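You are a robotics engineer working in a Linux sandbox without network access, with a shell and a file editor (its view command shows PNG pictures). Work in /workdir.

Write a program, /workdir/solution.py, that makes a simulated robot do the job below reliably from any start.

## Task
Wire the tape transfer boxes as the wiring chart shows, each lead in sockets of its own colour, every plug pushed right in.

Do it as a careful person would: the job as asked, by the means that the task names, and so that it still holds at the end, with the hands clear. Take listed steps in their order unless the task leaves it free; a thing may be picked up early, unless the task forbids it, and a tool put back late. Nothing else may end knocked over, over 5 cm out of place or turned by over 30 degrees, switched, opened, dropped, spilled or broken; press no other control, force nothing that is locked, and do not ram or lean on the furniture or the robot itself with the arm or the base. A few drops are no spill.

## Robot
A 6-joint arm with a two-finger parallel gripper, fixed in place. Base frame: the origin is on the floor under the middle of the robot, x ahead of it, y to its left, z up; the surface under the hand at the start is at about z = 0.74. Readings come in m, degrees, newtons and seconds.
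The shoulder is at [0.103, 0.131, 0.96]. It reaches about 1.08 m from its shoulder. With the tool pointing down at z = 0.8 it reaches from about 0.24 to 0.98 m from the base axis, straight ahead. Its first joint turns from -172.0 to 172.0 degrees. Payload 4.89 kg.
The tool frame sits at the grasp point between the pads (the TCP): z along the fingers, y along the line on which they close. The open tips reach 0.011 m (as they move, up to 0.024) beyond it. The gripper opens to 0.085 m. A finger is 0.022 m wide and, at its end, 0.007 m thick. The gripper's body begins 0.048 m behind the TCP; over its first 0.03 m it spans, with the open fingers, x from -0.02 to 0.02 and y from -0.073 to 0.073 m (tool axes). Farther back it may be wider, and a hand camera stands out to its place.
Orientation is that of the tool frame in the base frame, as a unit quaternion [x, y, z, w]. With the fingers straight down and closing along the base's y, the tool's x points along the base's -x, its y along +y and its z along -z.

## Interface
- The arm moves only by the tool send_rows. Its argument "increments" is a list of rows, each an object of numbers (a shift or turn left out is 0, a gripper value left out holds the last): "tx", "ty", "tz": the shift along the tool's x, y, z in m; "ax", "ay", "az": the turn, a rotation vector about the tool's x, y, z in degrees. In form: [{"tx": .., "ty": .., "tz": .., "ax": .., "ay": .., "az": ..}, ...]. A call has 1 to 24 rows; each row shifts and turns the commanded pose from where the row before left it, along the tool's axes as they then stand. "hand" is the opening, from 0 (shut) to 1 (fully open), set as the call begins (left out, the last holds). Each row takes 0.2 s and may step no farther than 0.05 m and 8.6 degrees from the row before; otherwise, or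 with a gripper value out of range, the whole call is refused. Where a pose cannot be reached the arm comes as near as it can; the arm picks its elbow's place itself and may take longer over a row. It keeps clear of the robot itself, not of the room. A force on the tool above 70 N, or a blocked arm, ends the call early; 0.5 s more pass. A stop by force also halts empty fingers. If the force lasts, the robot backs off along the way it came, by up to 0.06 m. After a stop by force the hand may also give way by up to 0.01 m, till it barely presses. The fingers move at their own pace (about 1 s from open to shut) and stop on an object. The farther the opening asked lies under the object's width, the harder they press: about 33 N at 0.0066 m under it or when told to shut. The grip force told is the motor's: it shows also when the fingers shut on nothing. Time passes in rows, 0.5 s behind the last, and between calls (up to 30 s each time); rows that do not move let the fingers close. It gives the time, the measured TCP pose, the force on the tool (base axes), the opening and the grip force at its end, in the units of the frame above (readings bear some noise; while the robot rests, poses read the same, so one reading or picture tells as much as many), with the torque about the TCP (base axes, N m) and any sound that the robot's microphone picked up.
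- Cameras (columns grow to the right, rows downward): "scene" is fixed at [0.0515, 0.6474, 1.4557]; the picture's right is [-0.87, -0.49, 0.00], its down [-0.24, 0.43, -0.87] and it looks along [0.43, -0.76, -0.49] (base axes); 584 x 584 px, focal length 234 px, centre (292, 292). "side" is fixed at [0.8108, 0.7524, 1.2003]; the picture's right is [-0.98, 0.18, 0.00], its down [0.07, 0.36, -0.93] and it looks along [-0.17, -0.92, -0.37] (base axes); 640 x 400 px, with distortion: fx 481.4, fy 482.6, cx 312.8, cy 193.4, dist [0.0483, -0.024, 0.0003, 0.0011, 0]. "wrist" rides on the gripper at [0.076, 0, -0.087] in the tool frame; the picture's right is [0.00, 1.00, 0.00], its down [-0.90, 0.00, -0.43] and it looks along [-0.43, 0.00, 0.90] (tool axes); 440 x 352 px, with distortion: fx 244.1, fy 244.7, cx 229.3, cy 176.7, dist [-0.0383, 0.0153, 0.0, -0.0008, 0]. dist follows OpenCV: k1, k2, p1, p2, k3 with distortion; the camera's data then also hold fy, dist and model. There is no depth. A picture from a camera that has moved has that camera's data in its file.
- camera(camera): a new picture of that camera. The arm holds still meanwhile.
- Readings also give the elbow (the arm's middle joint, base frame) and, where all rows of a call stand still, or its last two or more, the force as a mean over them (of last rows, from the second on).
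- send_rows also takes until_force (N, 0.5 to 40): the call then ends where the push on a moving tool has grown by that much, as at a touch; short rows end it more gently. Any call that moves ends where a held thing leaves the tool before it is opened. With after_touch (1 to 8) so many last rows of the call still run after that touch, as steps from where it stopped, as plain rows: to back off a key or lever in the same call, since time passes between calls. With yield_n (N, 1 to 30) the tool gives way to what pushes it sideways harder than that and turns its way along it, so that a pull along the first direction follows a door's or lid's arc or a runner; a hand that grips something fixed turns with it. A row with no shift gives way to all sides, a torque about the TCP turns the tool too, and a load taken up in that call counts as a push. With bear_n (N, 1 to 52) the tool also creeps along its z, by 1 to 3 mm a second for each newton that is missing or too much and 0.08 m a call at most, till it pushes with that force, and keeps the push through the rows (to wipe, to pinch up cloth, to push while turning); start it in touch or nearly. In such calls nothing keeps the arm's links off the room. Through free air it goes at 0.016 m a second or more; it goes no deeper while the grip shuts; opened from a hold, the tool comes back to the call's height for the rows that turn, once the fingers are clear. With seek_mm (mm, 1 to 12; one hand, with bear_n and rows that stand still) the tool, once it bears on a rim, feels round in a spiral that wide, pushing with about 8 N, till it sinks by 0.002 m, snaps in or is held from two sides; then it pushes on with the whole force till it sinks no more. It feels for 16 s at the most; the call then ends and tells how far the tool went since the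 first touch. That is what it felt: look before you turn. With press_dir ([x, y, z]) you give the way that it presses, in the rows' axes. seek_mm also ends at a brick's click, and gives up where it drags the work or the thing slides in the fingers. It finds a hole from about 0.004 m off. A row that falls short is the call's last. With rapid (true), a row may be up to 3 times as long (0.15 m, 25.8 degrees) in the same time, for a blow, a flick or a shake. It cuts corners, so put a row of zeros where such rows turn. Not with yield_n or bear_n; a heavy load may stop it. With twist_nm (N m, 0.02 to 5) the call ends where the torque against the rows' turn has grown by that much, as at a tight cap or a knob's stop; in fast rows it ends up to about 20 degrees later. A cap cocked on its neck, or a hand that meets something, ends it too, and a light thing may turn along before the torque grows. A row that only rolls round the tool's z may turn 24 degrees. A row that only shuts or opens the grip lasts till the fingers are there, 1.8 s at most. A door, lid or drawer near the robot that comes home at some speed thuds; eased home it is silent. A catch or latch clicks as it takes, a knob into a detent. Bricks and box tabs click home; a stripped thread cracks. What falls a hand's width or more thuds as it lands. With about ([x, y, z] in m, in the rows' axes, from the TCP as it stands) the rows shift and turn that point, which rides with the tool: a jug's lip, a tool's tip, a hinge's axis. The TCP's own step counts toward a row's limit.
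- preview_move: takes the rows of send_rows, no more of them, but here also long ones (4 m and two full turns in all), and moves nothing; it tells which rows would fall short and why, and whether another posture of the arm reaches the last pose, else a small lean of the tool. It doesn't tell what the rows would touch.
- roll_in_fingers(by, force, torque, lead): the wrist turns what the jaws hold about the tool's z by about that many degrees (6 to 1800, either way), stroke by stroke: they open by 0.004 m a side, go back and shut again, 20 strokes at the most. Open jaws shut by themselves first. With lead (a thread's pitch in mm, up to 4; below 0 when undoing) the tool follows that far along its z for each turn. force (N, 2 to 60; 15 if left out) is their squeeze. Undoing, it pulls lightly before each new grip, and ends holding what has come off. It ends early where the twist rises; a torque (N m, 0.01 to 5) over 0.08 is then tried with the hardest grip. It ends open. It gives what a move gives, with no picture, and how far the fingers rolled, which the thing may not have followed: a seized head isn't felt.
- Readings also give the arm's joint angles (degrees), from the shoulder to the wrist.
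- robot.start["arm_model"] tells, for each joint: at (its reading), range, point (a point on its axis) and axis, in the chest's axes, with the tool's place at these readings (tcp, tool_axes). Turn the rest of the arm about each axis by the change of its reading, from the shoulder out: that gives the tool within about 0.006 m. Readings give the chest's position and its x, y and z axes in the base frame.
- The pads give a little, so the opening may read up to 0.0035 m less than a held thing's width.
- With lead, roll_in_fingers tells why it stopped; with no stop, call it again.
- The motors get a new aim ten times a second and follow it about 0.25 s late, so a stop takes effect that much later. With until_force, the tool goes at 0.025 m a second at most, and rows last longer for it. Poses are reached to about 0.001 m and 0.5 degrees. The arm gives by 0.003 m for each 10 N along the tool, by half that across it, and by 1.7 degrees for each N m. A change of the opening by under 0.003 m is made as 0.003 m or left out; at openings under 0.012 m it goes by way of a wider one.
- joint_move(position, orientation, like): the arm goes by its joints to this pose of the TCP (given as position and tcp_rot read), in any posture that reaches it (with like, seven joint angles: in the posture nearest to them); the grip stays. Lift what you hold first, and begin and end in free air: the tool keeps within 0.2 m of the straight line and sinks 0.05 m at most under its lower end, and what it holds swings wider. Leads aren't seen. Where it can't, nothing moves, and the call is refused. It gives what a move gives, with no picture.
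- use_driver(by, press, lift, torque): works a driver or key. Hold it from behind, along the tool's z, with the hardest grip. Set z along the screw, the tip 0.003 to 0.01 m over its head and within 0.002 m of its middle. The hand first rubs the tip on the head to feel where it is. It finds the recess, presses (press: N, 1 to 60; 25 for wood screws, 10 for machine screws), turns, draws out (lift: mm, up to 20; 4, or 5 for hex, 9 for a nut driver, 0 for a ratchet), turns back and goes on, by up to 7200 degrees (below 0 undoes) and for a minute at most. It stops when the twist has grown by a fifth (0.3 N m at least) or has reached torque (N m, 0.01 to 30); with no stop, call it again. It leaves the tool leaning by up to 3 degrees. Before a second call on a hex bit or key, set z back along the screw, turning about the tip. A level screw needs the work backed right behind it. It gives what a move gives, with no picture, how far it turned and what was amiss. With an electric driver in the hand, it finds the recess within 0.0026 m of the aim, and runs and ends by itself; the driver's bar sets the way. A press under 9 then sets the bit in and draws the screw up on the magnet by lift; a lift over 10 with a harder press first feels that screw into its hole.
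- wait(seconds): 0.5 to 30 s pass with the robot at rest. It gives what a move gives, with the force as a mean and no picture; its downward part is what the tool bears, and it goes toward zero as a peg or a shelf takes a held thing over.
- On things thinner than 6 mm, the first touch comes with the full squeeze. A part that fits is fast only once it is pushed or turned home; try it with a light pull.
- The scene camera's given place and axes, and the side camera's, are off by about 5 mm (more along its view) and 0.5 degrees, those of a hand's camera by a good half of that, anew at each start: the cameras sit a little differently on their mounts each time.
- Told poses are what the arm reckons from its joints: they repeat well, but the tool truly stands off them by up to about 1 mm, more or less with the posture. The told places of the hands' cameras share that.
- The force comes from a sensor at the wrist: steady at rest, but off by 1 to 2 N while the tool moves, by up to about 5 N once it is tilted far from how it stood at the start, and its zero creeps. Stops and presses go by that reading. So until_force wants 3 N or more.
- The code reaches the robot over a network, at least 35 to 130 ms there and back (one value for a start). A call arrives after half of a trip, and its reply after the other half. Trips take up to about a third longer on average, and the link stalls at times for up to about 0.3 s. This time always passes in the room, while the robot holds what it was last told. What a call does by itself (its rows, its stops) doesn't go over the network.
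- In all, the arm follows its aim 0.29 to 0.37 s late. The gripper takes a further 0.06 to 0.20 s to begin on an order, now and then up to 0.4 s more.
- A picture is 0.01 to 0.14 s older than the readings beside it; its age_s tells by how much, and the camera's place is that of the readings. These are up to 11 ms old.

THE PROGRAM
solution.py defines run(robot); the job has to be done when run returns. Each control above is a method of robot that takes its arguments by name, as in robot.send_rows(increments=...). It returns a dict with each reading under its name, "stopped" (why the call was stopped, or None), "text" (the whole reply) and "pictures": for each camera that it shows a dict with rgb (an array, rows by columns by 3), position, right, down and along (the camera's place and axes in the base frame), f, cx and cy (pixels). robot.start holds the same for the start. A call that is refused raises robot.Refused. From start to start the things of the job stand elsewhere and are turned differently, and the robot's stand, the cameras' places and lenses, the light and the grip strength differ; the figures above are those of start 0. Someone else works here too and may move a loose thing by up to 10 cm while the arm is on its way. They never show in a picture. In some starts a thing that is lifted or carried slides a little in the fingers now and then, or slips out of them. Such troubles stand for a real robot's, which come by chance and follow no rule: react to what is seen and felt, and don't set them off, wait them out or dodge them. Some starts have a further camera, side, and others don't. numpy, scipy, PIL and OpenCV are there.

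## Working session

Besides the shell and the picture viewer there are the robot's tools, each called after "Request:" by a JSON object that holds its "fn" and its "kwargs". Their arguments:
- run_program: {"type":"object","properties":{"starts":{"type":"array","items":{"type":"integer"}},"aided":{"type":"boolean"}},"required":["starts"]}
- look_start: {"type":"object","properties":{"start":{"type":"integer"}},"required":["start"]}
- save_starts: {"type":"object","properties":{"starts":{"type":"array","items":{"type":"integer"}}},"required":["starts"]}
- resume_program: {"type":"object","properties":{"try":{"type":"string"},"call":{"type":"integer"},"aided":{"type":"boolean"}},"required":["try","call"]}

Start 0 reads:
time: 0.0
position: [0.5601, -0.0252, 1.1057]
tcp_rot: [0.001, 1.0, 0.0, 0.0]
contact_force: [0.0, 0.0, 0.0]
wrist_torque: [0.0, 0.0, 0.0]
opening: 0.0851
finger_force: 0.0
joint angles: [-18.4, -1.0, 0.0, 96.5, 95.4, 90.0, -18.4]
elbow: [0.055, 0.0089, 1.3851]
chest position: [-0.0001, -0.0003, 0.9601]
chest axes: [[1.0, 0.0, 0.0], [0.0, 1.0, 0.0], [0.0, 0.0, 1.0]]
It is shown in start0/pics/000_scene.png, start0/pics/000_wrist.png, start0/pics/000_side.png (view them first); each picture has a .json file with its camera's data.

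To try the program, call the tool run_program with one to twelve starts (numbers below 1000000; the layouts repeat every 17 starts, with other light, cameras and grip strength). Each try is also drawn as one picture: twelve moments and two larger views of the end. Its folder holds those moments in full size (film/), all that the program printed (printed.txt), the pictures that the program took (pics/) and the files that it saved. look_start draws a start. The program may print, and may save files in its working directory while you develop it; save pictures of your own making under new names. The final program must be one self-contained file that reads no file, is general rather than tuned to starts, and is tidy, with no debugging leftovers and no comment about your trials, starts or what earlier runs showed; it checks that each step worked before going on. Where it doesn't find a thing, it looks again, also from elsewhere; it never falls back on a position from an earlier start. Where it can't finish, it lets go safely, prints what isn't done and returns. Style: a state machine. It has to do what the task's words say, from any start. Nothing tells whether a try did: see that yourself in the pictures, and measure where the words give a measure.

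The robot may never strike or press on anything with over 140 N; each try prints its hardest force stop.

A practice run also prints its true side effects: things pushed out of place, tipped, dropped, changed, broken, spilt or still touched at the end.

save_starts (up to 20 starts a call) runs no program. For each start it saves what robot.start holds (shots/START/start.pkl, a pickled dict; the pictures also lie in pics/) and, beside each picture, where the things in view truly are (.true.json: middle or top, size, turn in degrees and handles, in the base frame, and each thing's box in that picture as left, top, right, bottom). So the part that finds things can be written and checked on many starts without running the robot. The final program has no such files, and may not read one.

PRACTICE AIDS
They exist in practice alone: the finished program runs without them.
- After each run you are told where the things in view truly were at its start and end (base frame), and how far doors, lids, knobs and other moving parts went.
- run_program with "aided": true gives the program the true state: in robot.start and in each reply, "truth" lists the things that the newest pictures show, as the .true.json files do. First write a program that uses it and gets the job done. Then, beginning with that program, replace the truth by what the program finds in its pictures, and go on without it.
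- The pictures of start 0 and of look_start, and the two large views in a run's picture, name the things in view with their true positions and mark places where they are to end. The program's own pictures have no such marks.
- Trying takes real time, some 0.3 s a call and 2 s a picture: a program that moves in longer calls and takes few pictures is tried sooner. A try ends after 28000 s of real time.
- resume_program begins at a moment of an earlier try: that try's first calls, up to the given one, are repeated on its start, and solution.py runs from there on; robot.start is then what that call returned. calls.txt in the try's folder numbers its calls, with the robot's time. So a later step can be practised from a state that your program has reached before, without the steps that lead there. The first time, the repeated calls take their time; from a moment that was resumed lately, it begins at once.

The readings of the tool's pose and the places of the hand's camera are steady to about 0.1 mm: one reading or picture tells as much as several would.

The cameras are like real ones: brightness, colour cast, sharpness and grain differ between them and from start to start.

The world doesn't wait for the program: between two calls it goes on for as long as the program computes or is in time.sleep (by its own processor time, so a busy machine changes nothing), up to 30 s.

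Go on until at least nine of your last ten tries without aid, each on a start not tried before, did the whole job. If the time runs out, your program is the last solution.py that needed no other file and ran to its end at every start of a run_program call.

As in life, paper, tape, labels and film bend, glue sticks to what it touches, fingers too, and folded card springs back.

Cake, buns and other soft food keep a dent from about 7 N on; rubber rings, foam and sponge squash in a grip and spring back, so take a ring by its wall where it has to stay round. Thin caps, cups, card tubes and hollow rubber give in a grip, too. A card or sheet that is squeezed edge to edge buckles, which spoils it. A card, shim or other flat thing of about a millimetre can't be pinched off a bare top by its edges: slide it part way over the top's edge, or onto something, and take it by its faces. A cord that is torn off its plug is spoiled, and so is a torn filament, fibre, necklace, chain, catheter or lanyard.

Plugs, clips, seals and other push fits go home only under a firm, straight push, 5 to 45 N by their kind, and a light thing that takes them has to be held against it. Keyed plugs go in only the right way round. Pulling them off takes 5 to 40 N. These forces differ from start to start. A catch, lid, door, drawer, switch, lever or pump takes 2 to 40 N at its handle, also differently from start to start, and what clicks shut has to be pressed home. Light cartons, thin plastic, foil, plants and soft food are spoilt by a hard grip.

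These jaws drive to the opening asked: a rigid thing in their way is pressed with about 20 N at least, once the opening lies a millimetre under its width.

```bash
cd /workdir; ls -laR . | head -50; for f in start0/pics/*.json; do echo $f; cat $f; echo; done; nproc; free -g; python3 -c "import cv2, scipy, numpy; print(cv2.__version__, scipy.__version__, numpy.__version__)"
```

```text
.:
total 16
drwxr-xr-x  4 agent agent 4096 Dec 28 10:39 .
drwxr-xr-x 22 root  root  4096 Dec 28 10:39 ..
drwxr-xr-x  2 agent agent 4096 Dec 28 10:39 pics
drwxr-xr-x  3 agent agent 4096 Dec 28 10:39 start0

./pics:
total 8
drwxr-xr-x 2 agent agent 4096 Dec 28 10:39 .
drwxr-xr-x 4 agent agent 4096 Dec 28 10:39 ..

./start0:
total 12
drwxr-xr-x 3 agent agent 4096 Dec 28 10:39 .
drwxr-xr-x 4 agent agent 4096 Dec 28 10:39 ..
drwxr-xr-x 2 agent agent 4096 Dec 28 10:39 pics

./start0/pics:
total 1252
drwxr-xr-x 2 agent agent   4096 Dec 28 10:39 .
drwxr-xr-x 3 agent agent   4096 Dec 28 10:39 ..
-rw-r--r-- 1 agent agent    198 Jan  1  1970 000_scene.json
-rw-r--r-- 1 agent agent 547984 Jan  1  1970 000_scene.png
-rw-r--r-- 1 agent agent    275 Jan  1  1970 000_side.json
-rw-r--r-- 1 agent agent 422679 Jan  1  1970 000_side.png
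-rw-r--r-- 1 agent agent    270 Jan  1  1970 000_wrist.json
-rw-r--r-- 1 agent agent 283643 Jan  1  1970 000_wrist.png
start0/pics/000_scene.json
{"position": [0.0515, 0.6474, 1.4557], "right": [-0.8698, -0.4934, 0.0], "down": [-0.2413, 0.4253, -0.8723], "along": [0.4304, -0.7587, -0.489], "f": 234.2, "cx": 292.0, "cy": 292.0, "age_s": 0.111}
start0/pics/000_side.json
{"position": [0.8108, 0.7524, 1.2003], "right": [-0.9835, 0.1811, 0.0], "down": [0.0663, 0.3598, -0.9307], "along": [-0.1685, -0.9153, -0.3659], "f": 481.4, "cx": 312.8, "cy": 193.4, "fy": 482.6, "dist": [0.0483, -0.024, 0.0003, 0.0011, 0], "model": "radial", "age_s": 0.123}
start0/pics/000_wrist.json
{"position": [0.4835, -0.0252, 1.1915], "right": [0.0014, 1.0, 0.0008], "down": [0.903, -0.0016, 0.4295], "along": [0.4295, 0.0001, -0.903], "f": 244.1, "cx": 229.3, "cy": 176.7, "fy": 244.7, "dist": [-0.0383, 0.0153, 0.0, -0.0008, 0], "model": "radial", "age_s": 0.036}
2
               total        used        free      shared  buff/cache   available
Mem:               3           0           3           0           0           3
Swap:              0           0           0
4.12.0 1.16.1 2.3.5
```

View /workdir/start0/pics/000_scene.png

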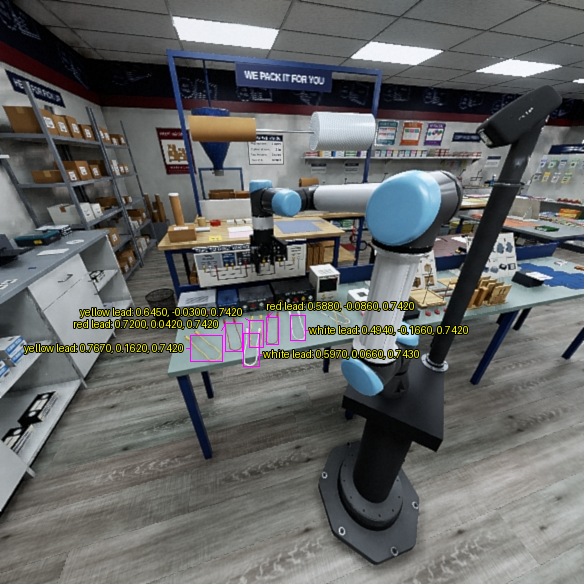

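View /workdir/start0/pics/000_wrist.png

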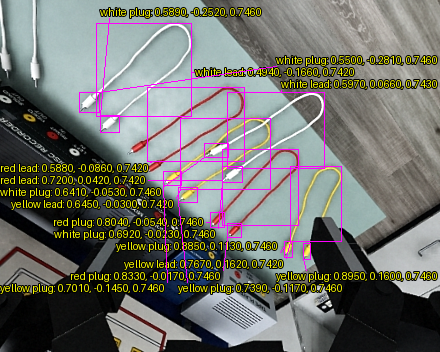

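View /workdir/start0/pics/000_side.png

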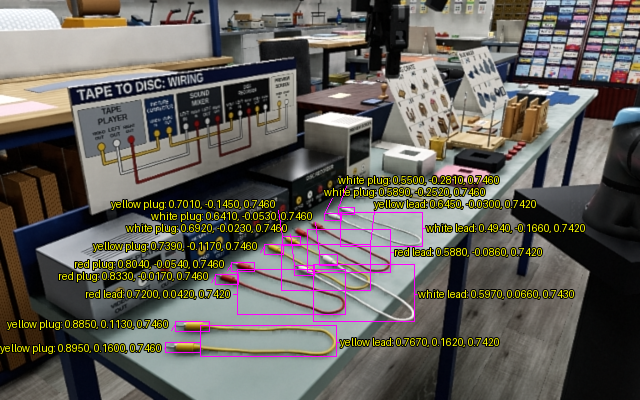

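Request:
{"fn": "save_starts", "kwargs": {"starts": [0,1,2,3,4,5,6,7,8,9,10,11,12,13,14,15,16]}}

```text
shots/0: start.pkl, pics/000_scene.true.json, pics/000_wrist.true.json, pics/000_side.true.json
shots/1: start.pkl, pics/000_scene.true.json, pics/000_wrist.true.json, pics/000_side.true.json
shots/2: start.pkl, pics/000_scene.true.json, pics/000_wrist.true.json, pics/000_side.true.json
shots/3: start.pkl, pics/000_scene.true.json, pics/000_wrist.true.json, pics/000_side.true.json
shots/4: start.pkl, pics/000_scene.true.json, pics/000_wrist.true.json, pics/000_side.true.json
shots/5: start.pkl, pics/000_scene.true.json, pics/000_wrist.true.json, pics/000_side.true.json
shots/6: start.pkl, pics/000_scene.true.json, pics/000_wrist.true.json, pics/000_side.true.json
shots/7: start.pkl, pics/000_scene.true.json, pics/000_wrist.true.json, pics/000_side.true.json
shots/8: start.pkl, pics/000_scene.true.json, pics/000_wrist.true.json, pics/000_side.true.json
shots/9: start.pkl, pics/000_scene.true.json, pics/000_wrist.true.json, pics/000_side.true.json
shots/10: start.pkl, pics/000_scene.true.json, pics/000_wrist.true.json, pics/000_side.true.json
shots/11: start.pkl, pics/000_scene.true.json, pics/000_wrist.true.json, pics/000_side.true.json
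shots/12: start.pkl, pics/000_scene.true.json, pics/000_wrist.true.json, pics/000_side.true.json
shots/13: start.pkl, pics/000_scene.true.json, pics/000_wrist.true.json, pics/000_side.true.json
shots/14: start.pkl, pics/000_scene.true.json, pics/000_wrist.true.json, pics/000_side.true.json
shots/15: start.pkl, pics/000_scene.true.json, pics/000_wrist.true.json, pics/000_side.true.json
shots/16: start.pkl, pics/000_scene.true.json, pics/000_wrist.true.json, pics/000_side.true.json
```

```bash
cd /workdir; ls shots/0 shots/0/pics; cat shots/0/pics/000_side.true.json; echo; cat shots/0/pics/000_wrist.true.json; echo; python3 -c "
import pickle
s=pickle.load(open('shots/0/start.pkl','rb'))
for k,v in s.items():
    if k=='pictures':
        for c,p in v.items(): print(c,{a:(b if a!='rgb' else b.shape) for a,b in p.items()})
    else: print(k,repr(v))
"
```

```text
shots/0:
pics
start.pkl

shots/0/pics:
000_scene.json
000_scene.png
000_scene.true.json
000_side.json
000_side.png
000_side.true.json
000_wrist.json
000_wrist.png
000_wrist.true.json
{"time_s": 0.0, "things": [{"name": "yellow lead", "centre": [0.767, 0.162, 0.742], "corners": [[0.688, 0.198, 0.742], [0.683, 0.161, 0.742], [0.863, 0.118, 0.746], [0.872, 0.165, 0.746]], "top_z": 0.746, "box": [200, 325, 336, 356]}, {"name": "yellow plug", "centre": [0.895, 0.16, 0.746], "size": [0.012, 0.012, 0.05], "yaw": -102.0, "tilt": 90, "foot_top_z": [0.74, 0.752], "box": [165, 342, 200, 352]}, {"name": "yellow plug", "centre": [0.885, 0.113, 0.746], "size": [0.012, 0.012, 0.05], "yaw": -102.0, "tilt": 90, "foot_top_z": [0.74, 0.752], "box": [175, 321, 209, 331]}, {"name": "white lead", "centre": [0.597, 0.066, 0.743], "corners": [[0.537, 0.127, 0.738], [0.63, -0.033, 0.747], [0.678, -0.005, 0.746], [0.568, 0.143, 0.74]], "top_z":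 0.747, "box": [313, 264, 414, 321]}, {"name": "white plug", "centre": [0.692, -0.023, 0.746], "size": [0.012, 0.012, 0.05], "yaw": -141.0, "tilt": 90, "foot_top_z": [0.739, 0.753], "box": [294, 265, 314, 275]}, {"name": "white plug", "centre": [0.641, -0.053, 0.746], "size": [0.012, 0.012, 0.05], "yaw": -150.0, "tilt": 89, "foot_top_z": [0.739, 0.753], "box": [319, 254, 337, 265]}, {"name": "red lead", "centre": [0.72, 0.042, 0.742], "corners": [[0.666, 0.11, 0.742], [0.642, 0.079, 0.742], [0.786, -0.04, 0.746], [0.815, -0.002, 0.746]], "top_z": 0.746, "box": [237, 269, 345, 314]}, {"name": "red plug", "centre": [0.833, -0.017, 0.746], "size": [0.012, 0.012, 0.05], "yaw": -128.0, "tilt": 90, "foot_top_z": [0.74, 0.752], "box": [215, 274, 238, 284]}, {"name": "red plug", "centre": [0.804, -0.054, 0.746], "size": [0.012, 0.012, 0.05], "yaw": -128.0, "tilt": 90, "foot_top_z": [0.74, 0.752], "box": [231, 262, 254, 271]}, {"name": "yellow lead", "centre": [0.645, -0.03, 0.742], "corners": [[0.58, 0.021, 0.742], [0.687, -0.126, 0.746], [0.725, -0.098, 0.746], [0.61, 0.049, 0.742]], "top_z": 0.746, "box": [281, 244, 370, 290]}, {"name": "yellow plug", "centre": [0.739, -0.117, 0.746], "size": [0.012, 0.012, 0.05], "yaw": -142.0, "tilt": 90, "foot_top_z": [0.74, 0.752], "box": [264, 244, 283, 254]}, {"name": "yellow plug", "centre": [0.701, -0.145, 0.746], "size": [0.012, 0.012, 0.05], "yaw": -143.0, "tilt": 90, "foot_top_z": [0.74, 0.752], "box": [282, 236, 300, 245]}, {"name": "white lead", "centre": [0.494, -0.166, 0.742], "corners": [[0.43, -0.111, 0.742], [0.536, -0.262, 0.746], [0.575, -0.233, 0.746], [0.459, -0.091, 0.742]], "top_z": 0.746, "box": [340, 212, 422, 246]}, {"name": "white plug", "centre": [0.589, -0.252, 0.746], "size": [0.012, 0.012, 0.05], "yaw": -143.0,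 "tilt": 90, "foot_top_z": [0.74, 0.752], "box": [324, 213, 341, 220]}, {"name": "white plug", "centre": [0.55, -0.281, 0.746], "size": [0.012, 0.012, 0.05], "yaw": -143.0, "tilt": 90, "foot_top_z": [0.74, 0.752], "box": [338, 207, 354, 214]}, {"name": "red lead", "centre": [0.588, -0.086, 0.742], "corners": [[0.527, -0.026, 0.742], [0.623, -0.185, 0.746], [0.663, -0.16, 0.746], [0.56, -0.004, 0.742]], "top_z": 0.746, "box": [307, 229, 390, 272]}]}
{"time_s": 0.0, "things": [{"name": "yellow lead", "centre": [0.767, 0.162, 0.742], "corners": [[0.688, 0.198, 0.742], [0.683, 0.161, 0.742], [0.863, 0.118, 0.746], [0.872, 0.165, 0.746]], "top_z": 0.746, "box": [290, 166, 341, 241]}, {"name": "yellow plug", "centre": [0.895, 0.16, 0.746], "size": [0.012, 0.012, 0.05], "yaw": -102.0, "tilt": 90, "foot_top_z": [0.74, 0.752], "box": [303, 243, 310, 259]}, {"name": "yellow plug", "centre": [0.885, 0.113, 0.746], "size": [0.012, 0.012, 0.05], "yaw": -102.0, "tilt": 90, "foot_top_z": [0.74, 0.752], "box": [284, 241, 292, 257]}, {"name": "white lead", "centre": [0.597, 0.066, 0.743], "corners": [[0.537, 0.127, 0.738], [0.63, -0.033, 0.747], [0.678, -0.005, 0.746], [0.568, 0.143, 0.74]], "top_z": 0.747, "box": [227, 92, 324, 168]}, {"name": "white plug", "centre": [0.692, -0.023, 0.746], "size": [0.012, 0.012, 0.05], "yaw": -141.0, "tilt": 90, "foot_top_z": [0.739, 0.753], "box": [222, 166, 242, 182]}, {"name": "white plug", "centre": [0.641, -0.053, 0.746], "size": [0.012, 0.012, 0.05], "yaw": -150.0, "tilt": 89, "foot_top_z": [0.739, 0.753], "box": [204, 143, 228, 157]}, {"name": "red lead", "centre": [0.72, 0.042, 0.742], "corners": [[0.666, 0.11, 0.742], [0.642, 0.079, 0.742], [0.786, -0.04, 0.746], [0.815, -0.002, 0.746]], "top_z": 0.746, "box": [222, 149, 298, 225]}, {"name": "red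 plug", "centre": [0.833, -0.017, 0.746], "size": [0.012, 0.012, 0.05], "yaw": -128.0, "tilt": 90, "foot_top_z": [0.74, 0.752], "box": [227, 223, 241, 237]}, {"name": "red plug", "centre": [0.804, -0.054, 0.746], "size": [0.012, 0.012, 0.05], "yaw": -128.0, "tilt": 90, "foot_top_z": [0.74, 0.752], "box": [210, 212, 224, 227]}, {"name": "yellow lead", "centre": [0.645, -0.03, 0.742], "corners": [[0.58, 0.021, 0.742], [0.687, -0.126, 0.746], [0.725, -0.098, 0.746], [0.61, 0.049, 0.742]], "top_z": 0.746, "box": [180, 118, 270, 189]}, {"name": "yellow plug", "centre": [0.739, -0.117, 0.746], "size": [0.012, 0.012, 0.05], "yaw": -142.0, "tilt": 90, "foot_top_z": [0.74, 0.752], "box": [178, 187, 197, 202]}, {"name": "yellow plug", "centre": [0.701, -0.145, 0.746], "size": [0.012, 0.012, 0.05], "yaw": -143.0, "tilt": 90, "foot_top_z": [0.74, 0.752], "box": [163, 171, 181, 185]}, {"name": "white lead", "centre": [0.494, -0.166, 0.742], "corners": [[0.43, -0.111, 0.742], [0.536, -0.262, 0.746], [0.575, -0.233, 0.746], [0.459, -0.091, 0.742]], "top_z": 0.746, "box": [96, 23, 191, 116]}, {"name": "white plug", "centre": [0.589, -0.252, 0.746], "size": [0.012, 0.012, 0.05], "yaw": -143.0, "tilt": 90, "foot_top_z": [0.74, 0.752], "box": [100, 115, 119, 132]}, {"name": "white plug", "centre": [0.55, -0.281, 0.746], "size": [0.012, 0.012, 0.05], "yaw": -143.0, "tilt": 90, "foot_top_z": [0.74, 0.752], "box": [79, 92, 99, 112]}, {"name": "red lead", "centre": [0.588, -0.086, 0.742], "corners": [[0.527, -0.026, 0.742], [0.623, -0.185, 0.746], [0.663, -0.16, 0.746], [0.56, -0.004, 0.742]], "top_z": 0.746, "box": [147, 87, 244, 161]}]}
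stopped None
text 'time: 0.0\nposition: [0.5601, -0.0252, 1.1057]\ntcp_rot: [0.001, 1.0, 0.0, 0.0]\ncontact_force: [0.0, 0.0, 0.0]\nwrist_torque: [0.0, 0.0, 0.0]\nopening: 0.0851\nfinger_force: 0.0\njoint angles: [-18.4, -1.0, 0.0, 96.5, 95.4, 90.0, -18.4]\nelbow: [0.055, 0.0089, 1.3851]\nchest position: [-0.0001, -0.0003, 0.9601]\nchest axes: [[1.0, 0.0, 0.0], [0.0, 1.0, 0.0], [0.0, 0.0, 1.0]]'
time 0.0
position [0.5601, -0.0252, 1.1057]
tcp_rot [0.001, 1.0, 0.0, 0.0]
contact_force [0.0, 0.0, 0.0]
wrist_torque [0.0, 0.0, 0.0]
opening 0.0851
finger_force 0.0
joint angles [-18.4, -1.0, 0.0, 96.5, 95.4, 90.0, -18.4]
elbow [0.055, 0.0089, 1.3851]
chest position [-0.0001, -0.0003, 0.9601]
chest axes [[1.0, 0.0, 0.0], [0.0, 1.0, 0.0], [0.0, 0.0, 1.0]]
scene {'position': array([0.0515, 0.6474, 1.4557]), 'right': array([-0.8698, -0.4934,  0.    ]), 'down': array([-0.2413,  0.4253, -0.8723]), 'along': array([ 0.4304, -0.7587, -0.489 ]), 'f': 234.2, 'cx': 292.0, 'cy': 292.0, 'age_s': 0.111, 'rgb': (584, 584, 3)}
wrist {'position': array([ 0.4835, -0.0252,  1.1915]), 'right': array([1.4e-03, 1.0e+00, 8.0e-04]), 'down': array([ 0.903 , -0.0016,  0.4295]), 'along': array([ 4.295e-01,  1.000e-04, -9.030e-01]), 'f': 244.1, 'cx': 229.3, 'cy': 176.7, 'fy': 244.7, 'dist': array([-0.0383,  0.0153,  0.    , -0.0008,  0.    ]), 'model': 'radial', 'age_s': 0.036, 'rgb': (352, 440, 3)}
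side {'position': array([0.8108, 0.7524, 1.2003]), 'right': array([-0.9835,  0.1811,  0.    ]), 'down': array([ 0.0663,  0.3598, -0.9307]), 'along': array([-0.1685, -0.9153, -0.3659]), 'f': 481.4, 'cx': 312.8, 'cy': 193.4, 'fy': 482.6, 'dist': array([ 0.0483, -0.024 ,  0.0003,  0.0011,  0.    ]), 'model': 'radial', 'age_s': 0.123, 'rgb': (400, 640, 3)}
arm_model {'at': [-18.41, -1.01, 0.0, 96.45, 95.39, 89.99, -18.36], 'range': [[-170.0, 170.0], [-95.0, 112.0], [0.0, 0.0], [2.0, 164.0], [-66.0, 273.0], [-170.0, 170.0], [-175.0, 175.0]], 'point': [[0.06, 0.0, 0.0], [0.1036, 0.1309, 0.0], [0.1036, 0.1309, 0.0], [0.0551, 0.009, 0.4249], [0.4254, -0.1143, 0.3877], [0.4655, 0.0062, 0.3877], [0.5603, -0.0253, 0.2876]], 'axis': [[0.0, 0.0, 1.0], [0.3159, 0.9488, 0.0], [0.0, 0.0, 0.0], [0.3159, 0.9488, 0.0], [-0.3159, -0.9488, 0.0], [-0.9488, 0.3159, 0.0009], [-0.0008, 0.0005, -1.0]], 'slides': [False, False, False, False, False, False, False], 'tcp': [0.5602, -0.0252, 0.1456], 'tool_axes': [[-1.0, 0.0009, 0.0008], [0.0009, 1.0, 0.0005], [-0.0008, 0.0005, -1.0]]}
```

```bash
cd /workdir; mkdir -p v; python3 -c "
import pickle,cv2,numpy as np
S=[pickle.load(open(f'shots/{i}/start.pkl','rb')) for i in range(17)]
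for i,s in enumerate(S): print(i,s['position'],s['tcp_rot'],list(s['pictures']),s['joint angles'],s['chest position'],[p['rgb'].shape for p in s['pictures'].values()], s['pictures']['wrist']['f'])
for g in range(3):
    ims=[s['pictures']['side']['rgb'] for s in S[g*6:g*6+6]]
    while len(ims)<6: ims.append(ims[0]*0)
    cv2.imwrite(f'v/side{g}.png',np.vstack([np.hstack(ims[j*2:j*2+2]) for j in range(3)])[:,:,::-1])
for g in range(2):
    ims=[s['pictures']['wrist']['rgb'] for s in S[g*9:g*9+9]]
    while len(ims)<9: ims.append(ims[0]*0)
    cv2.imwrite(f'v/wr{g}.png',np.vstack([np.hstack(ims[j*3:j*3+3]) for j in range(3)])[:,:,::-1])
cv2.imwrite('v/s0.png',cv2.resize(S[0]['pictures']['side']['rgb'][:,:,::-1],None,fx=2.5,fy=2.5,interpolation=cv2.INTER_CUBIC))
"
```

```text
0 [0.5601, -0.0252, 1.1057] [0.001, 1.0, 0.0, 0.0] ['scene', 'wrist', 'side'] [-18.4, -1.0, 0.0, 96.5, 95.4, 90.0, -18.4] [-0.0001, -0.0003, 0.9601] [(584, 584, 3), (352, 440, 3), (400, 640, 3)] 244.1
1 [0.5596, -0.0253, 1.0465] [0.0, 1.0, 0.0, 0.0] ['scene', 'wrist', 'side'] [-18.4, 0.3, 0.0, 103.9, 104.2, 90.0, -18.4] [-0.0, 0.0001, 0.9599] [(584, 584, 3), (352, 440, 3), (400, 640, 3)] 244.1
2 [0.3379, -0.358, 1.0521] [0.0, 1.0, 0.0, 0.0] ['scene', 'wrist', 'side'] [-69.4, -6.6, 0.0, 109.6, 103.0, 90.0, -69.4] [-0.0001, 0.0001, 0.96] [(584, 584, 3), (352, 440, 3), (400, 640, 3)] 244.1
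3 [0.464, 0.2418, 1.1171] [0.0, 1.0, 0.0, 0.001] ['scene', 'wrist', 'side'] [14.3, -5.4, 0.0, 99.0, 93.6, 90.0, 14.3] [-0.0, 0.0, 0.9599] [(584, 584, 3), (352, 440, 3), (400, 640, 3)] 244.1
4 [0.5593, 0.0291, 1.0295] [0.0, 1.0, 0.0, 0.0] ['scene', 'wrist', 'side'] [-12.2, 0.9, 0.0, 105.9, 106.8, 90.0, -12.2] [0.0003, 0.0001, 0.9601] [(584, 584, 3), (352, 440, 3), (400, 640, 3)] 244.1
5 [0.5934, 0.1849, 1.0652] [0.0, 1.0, 0.0, -0.001] ['scene', 'wrist', 'side'] [5.4, 8.6, 0.0, 92.1, 100.6, 90.0, 5.4] [0.0, 0.0001, 0.9599] [(584, 584, 3), (352, 440, 3), (400, 640, 3)] 244.1
6 [0.4502, 0.1338, 1.1202] [-0.001, 1.0, 0.0, 0.0] ['scene', 'wrist', 'side'] [0.0, -13.9, 0.0, 105.4, 91.5, 90.0, -0.1] [0.0001, 0.0001, 0.9599] [(584, 584, 3), (352, 440, 3), (400, 640, 3)] 244.1
7 [0.558, -0.0724, 1.0629] [0.001, 1.0, 0.0, -0.001] ['scene', 'wrist', 'side'] [-23.7, 0.2, 0.0, 101.6, 101.7, 90.0, -23.6] [0.0001, 0.0, 0.9602] [(584, 584, 3), (352, 440, 3), (400, 640, 3)] 244.1
8 [0.369, -0.3212, 1.1134] [0.0, 1.0, 0.0, 0.0] ['scene', 'wrist', 'side'] [-63.6, -9.0, 0.0, 102.5, 93.6, 90.0, -63.6] [-0.0001, -0.0001, 0.9601] [(584, 584, 3), (352, 440, 3), (400, 640, 3)] 244.1
9 [0.5782, 0.0401, 1.0595] [0.0, 1.0, 0.0, 0.0] ['scene', 'wrist', 'side'] [-10.5, 2.6, 0.0, 99.7, 102.2, 90.0, -10.5] [-0.0001, -0.0001, 0.96] [(584, 584, 3), (352, 440, 3), (400, 640, 3)] 244.1
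10 [0.5687, -0.2555, 1.0181] [-0.001, 1.0, -0.001, 0.0] ['scene', 'wrist', 'side'] [-40.3, 10.7, 0.0, 96.7, 107.5, 90.0, -40.3] [0.0001, 0.0001, 0.9598] [(584, 584, 3), (352, 440, 3), (400, 640, 3)] 244.1
11 [0.5313, -0.1801, 1.1269] [0.001, 1.0, 0.0, 0.002] ['scene', 'wrist', 'side'] [-36.4, -0.8, 0.0, 93.2, 92.5, 89.9, -36.3] [-0.0001, -0.0002, 0.96] [(584, 584, 3), (352, 440, 3), (400, 640, 3)] 244.1
12 [0.5292, 0.2296, 1.0409] [0.0, 1.0, 0.0, 0.001] ['scene', 'wrist', 'side'] [11.2, 3.5, 0.0, 101.5, 105.0, 90.1, 11.3] [-0.0, -0.0, 0.9601] [(584, 584, 3), (352, 440, 3), (400, 640, 3)] 244.1
13 [0.4811, -0.314, 1.1104] [0.0, 1.0, 0.0, 0.0] ['scene', 'wrist', 'side'] [-51.5, 2.3, 0.0, 92.4, 94.8, 90.0, -51.5] [0.0001, 0.0001, 0.96] [(584, 584, 3), (352, 440, 3), (400, 640, 3)] 244.1
14 [0.4639, -0.2449, 1.025] [0.0, 1.0, 0.0, 0.001] ['scene', 'wrist', 'side'] [-47.7, -2.9, 0.0, 110.3, 107.5, 90.0, -47.7] [0.0, -0.0, 0.9601] [(584, 584, 3), (352, 440, 3), (400, 640, 3)] 244.1
15 [0.3687, -0.5095, 1.0958] [0.0, 1.0, 0.0, 0.0] ['scene', 'wrist', 'side'] [-71.8, 12.2, 0.0, 83.2, 95.5, 90.0, -71.8] [-0.0, -0.0001, 0.9601] [(584, 584, 3), (352, 440, 3), (400, 640, 3)] 244.1
16 [0.597, -0.198, 1.0786] [0.0, 1.0, 0.0, 0.001] ['scene', 'wrist', 'side'] [-33.8, 9.3, 0.0, 89.3, 98.7, 90.0, -33.8] [0.0002, -0.0, 0.9599] [(584, 584, 3), (352, 440, 3), (400, 640, 3)] 244.1
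```

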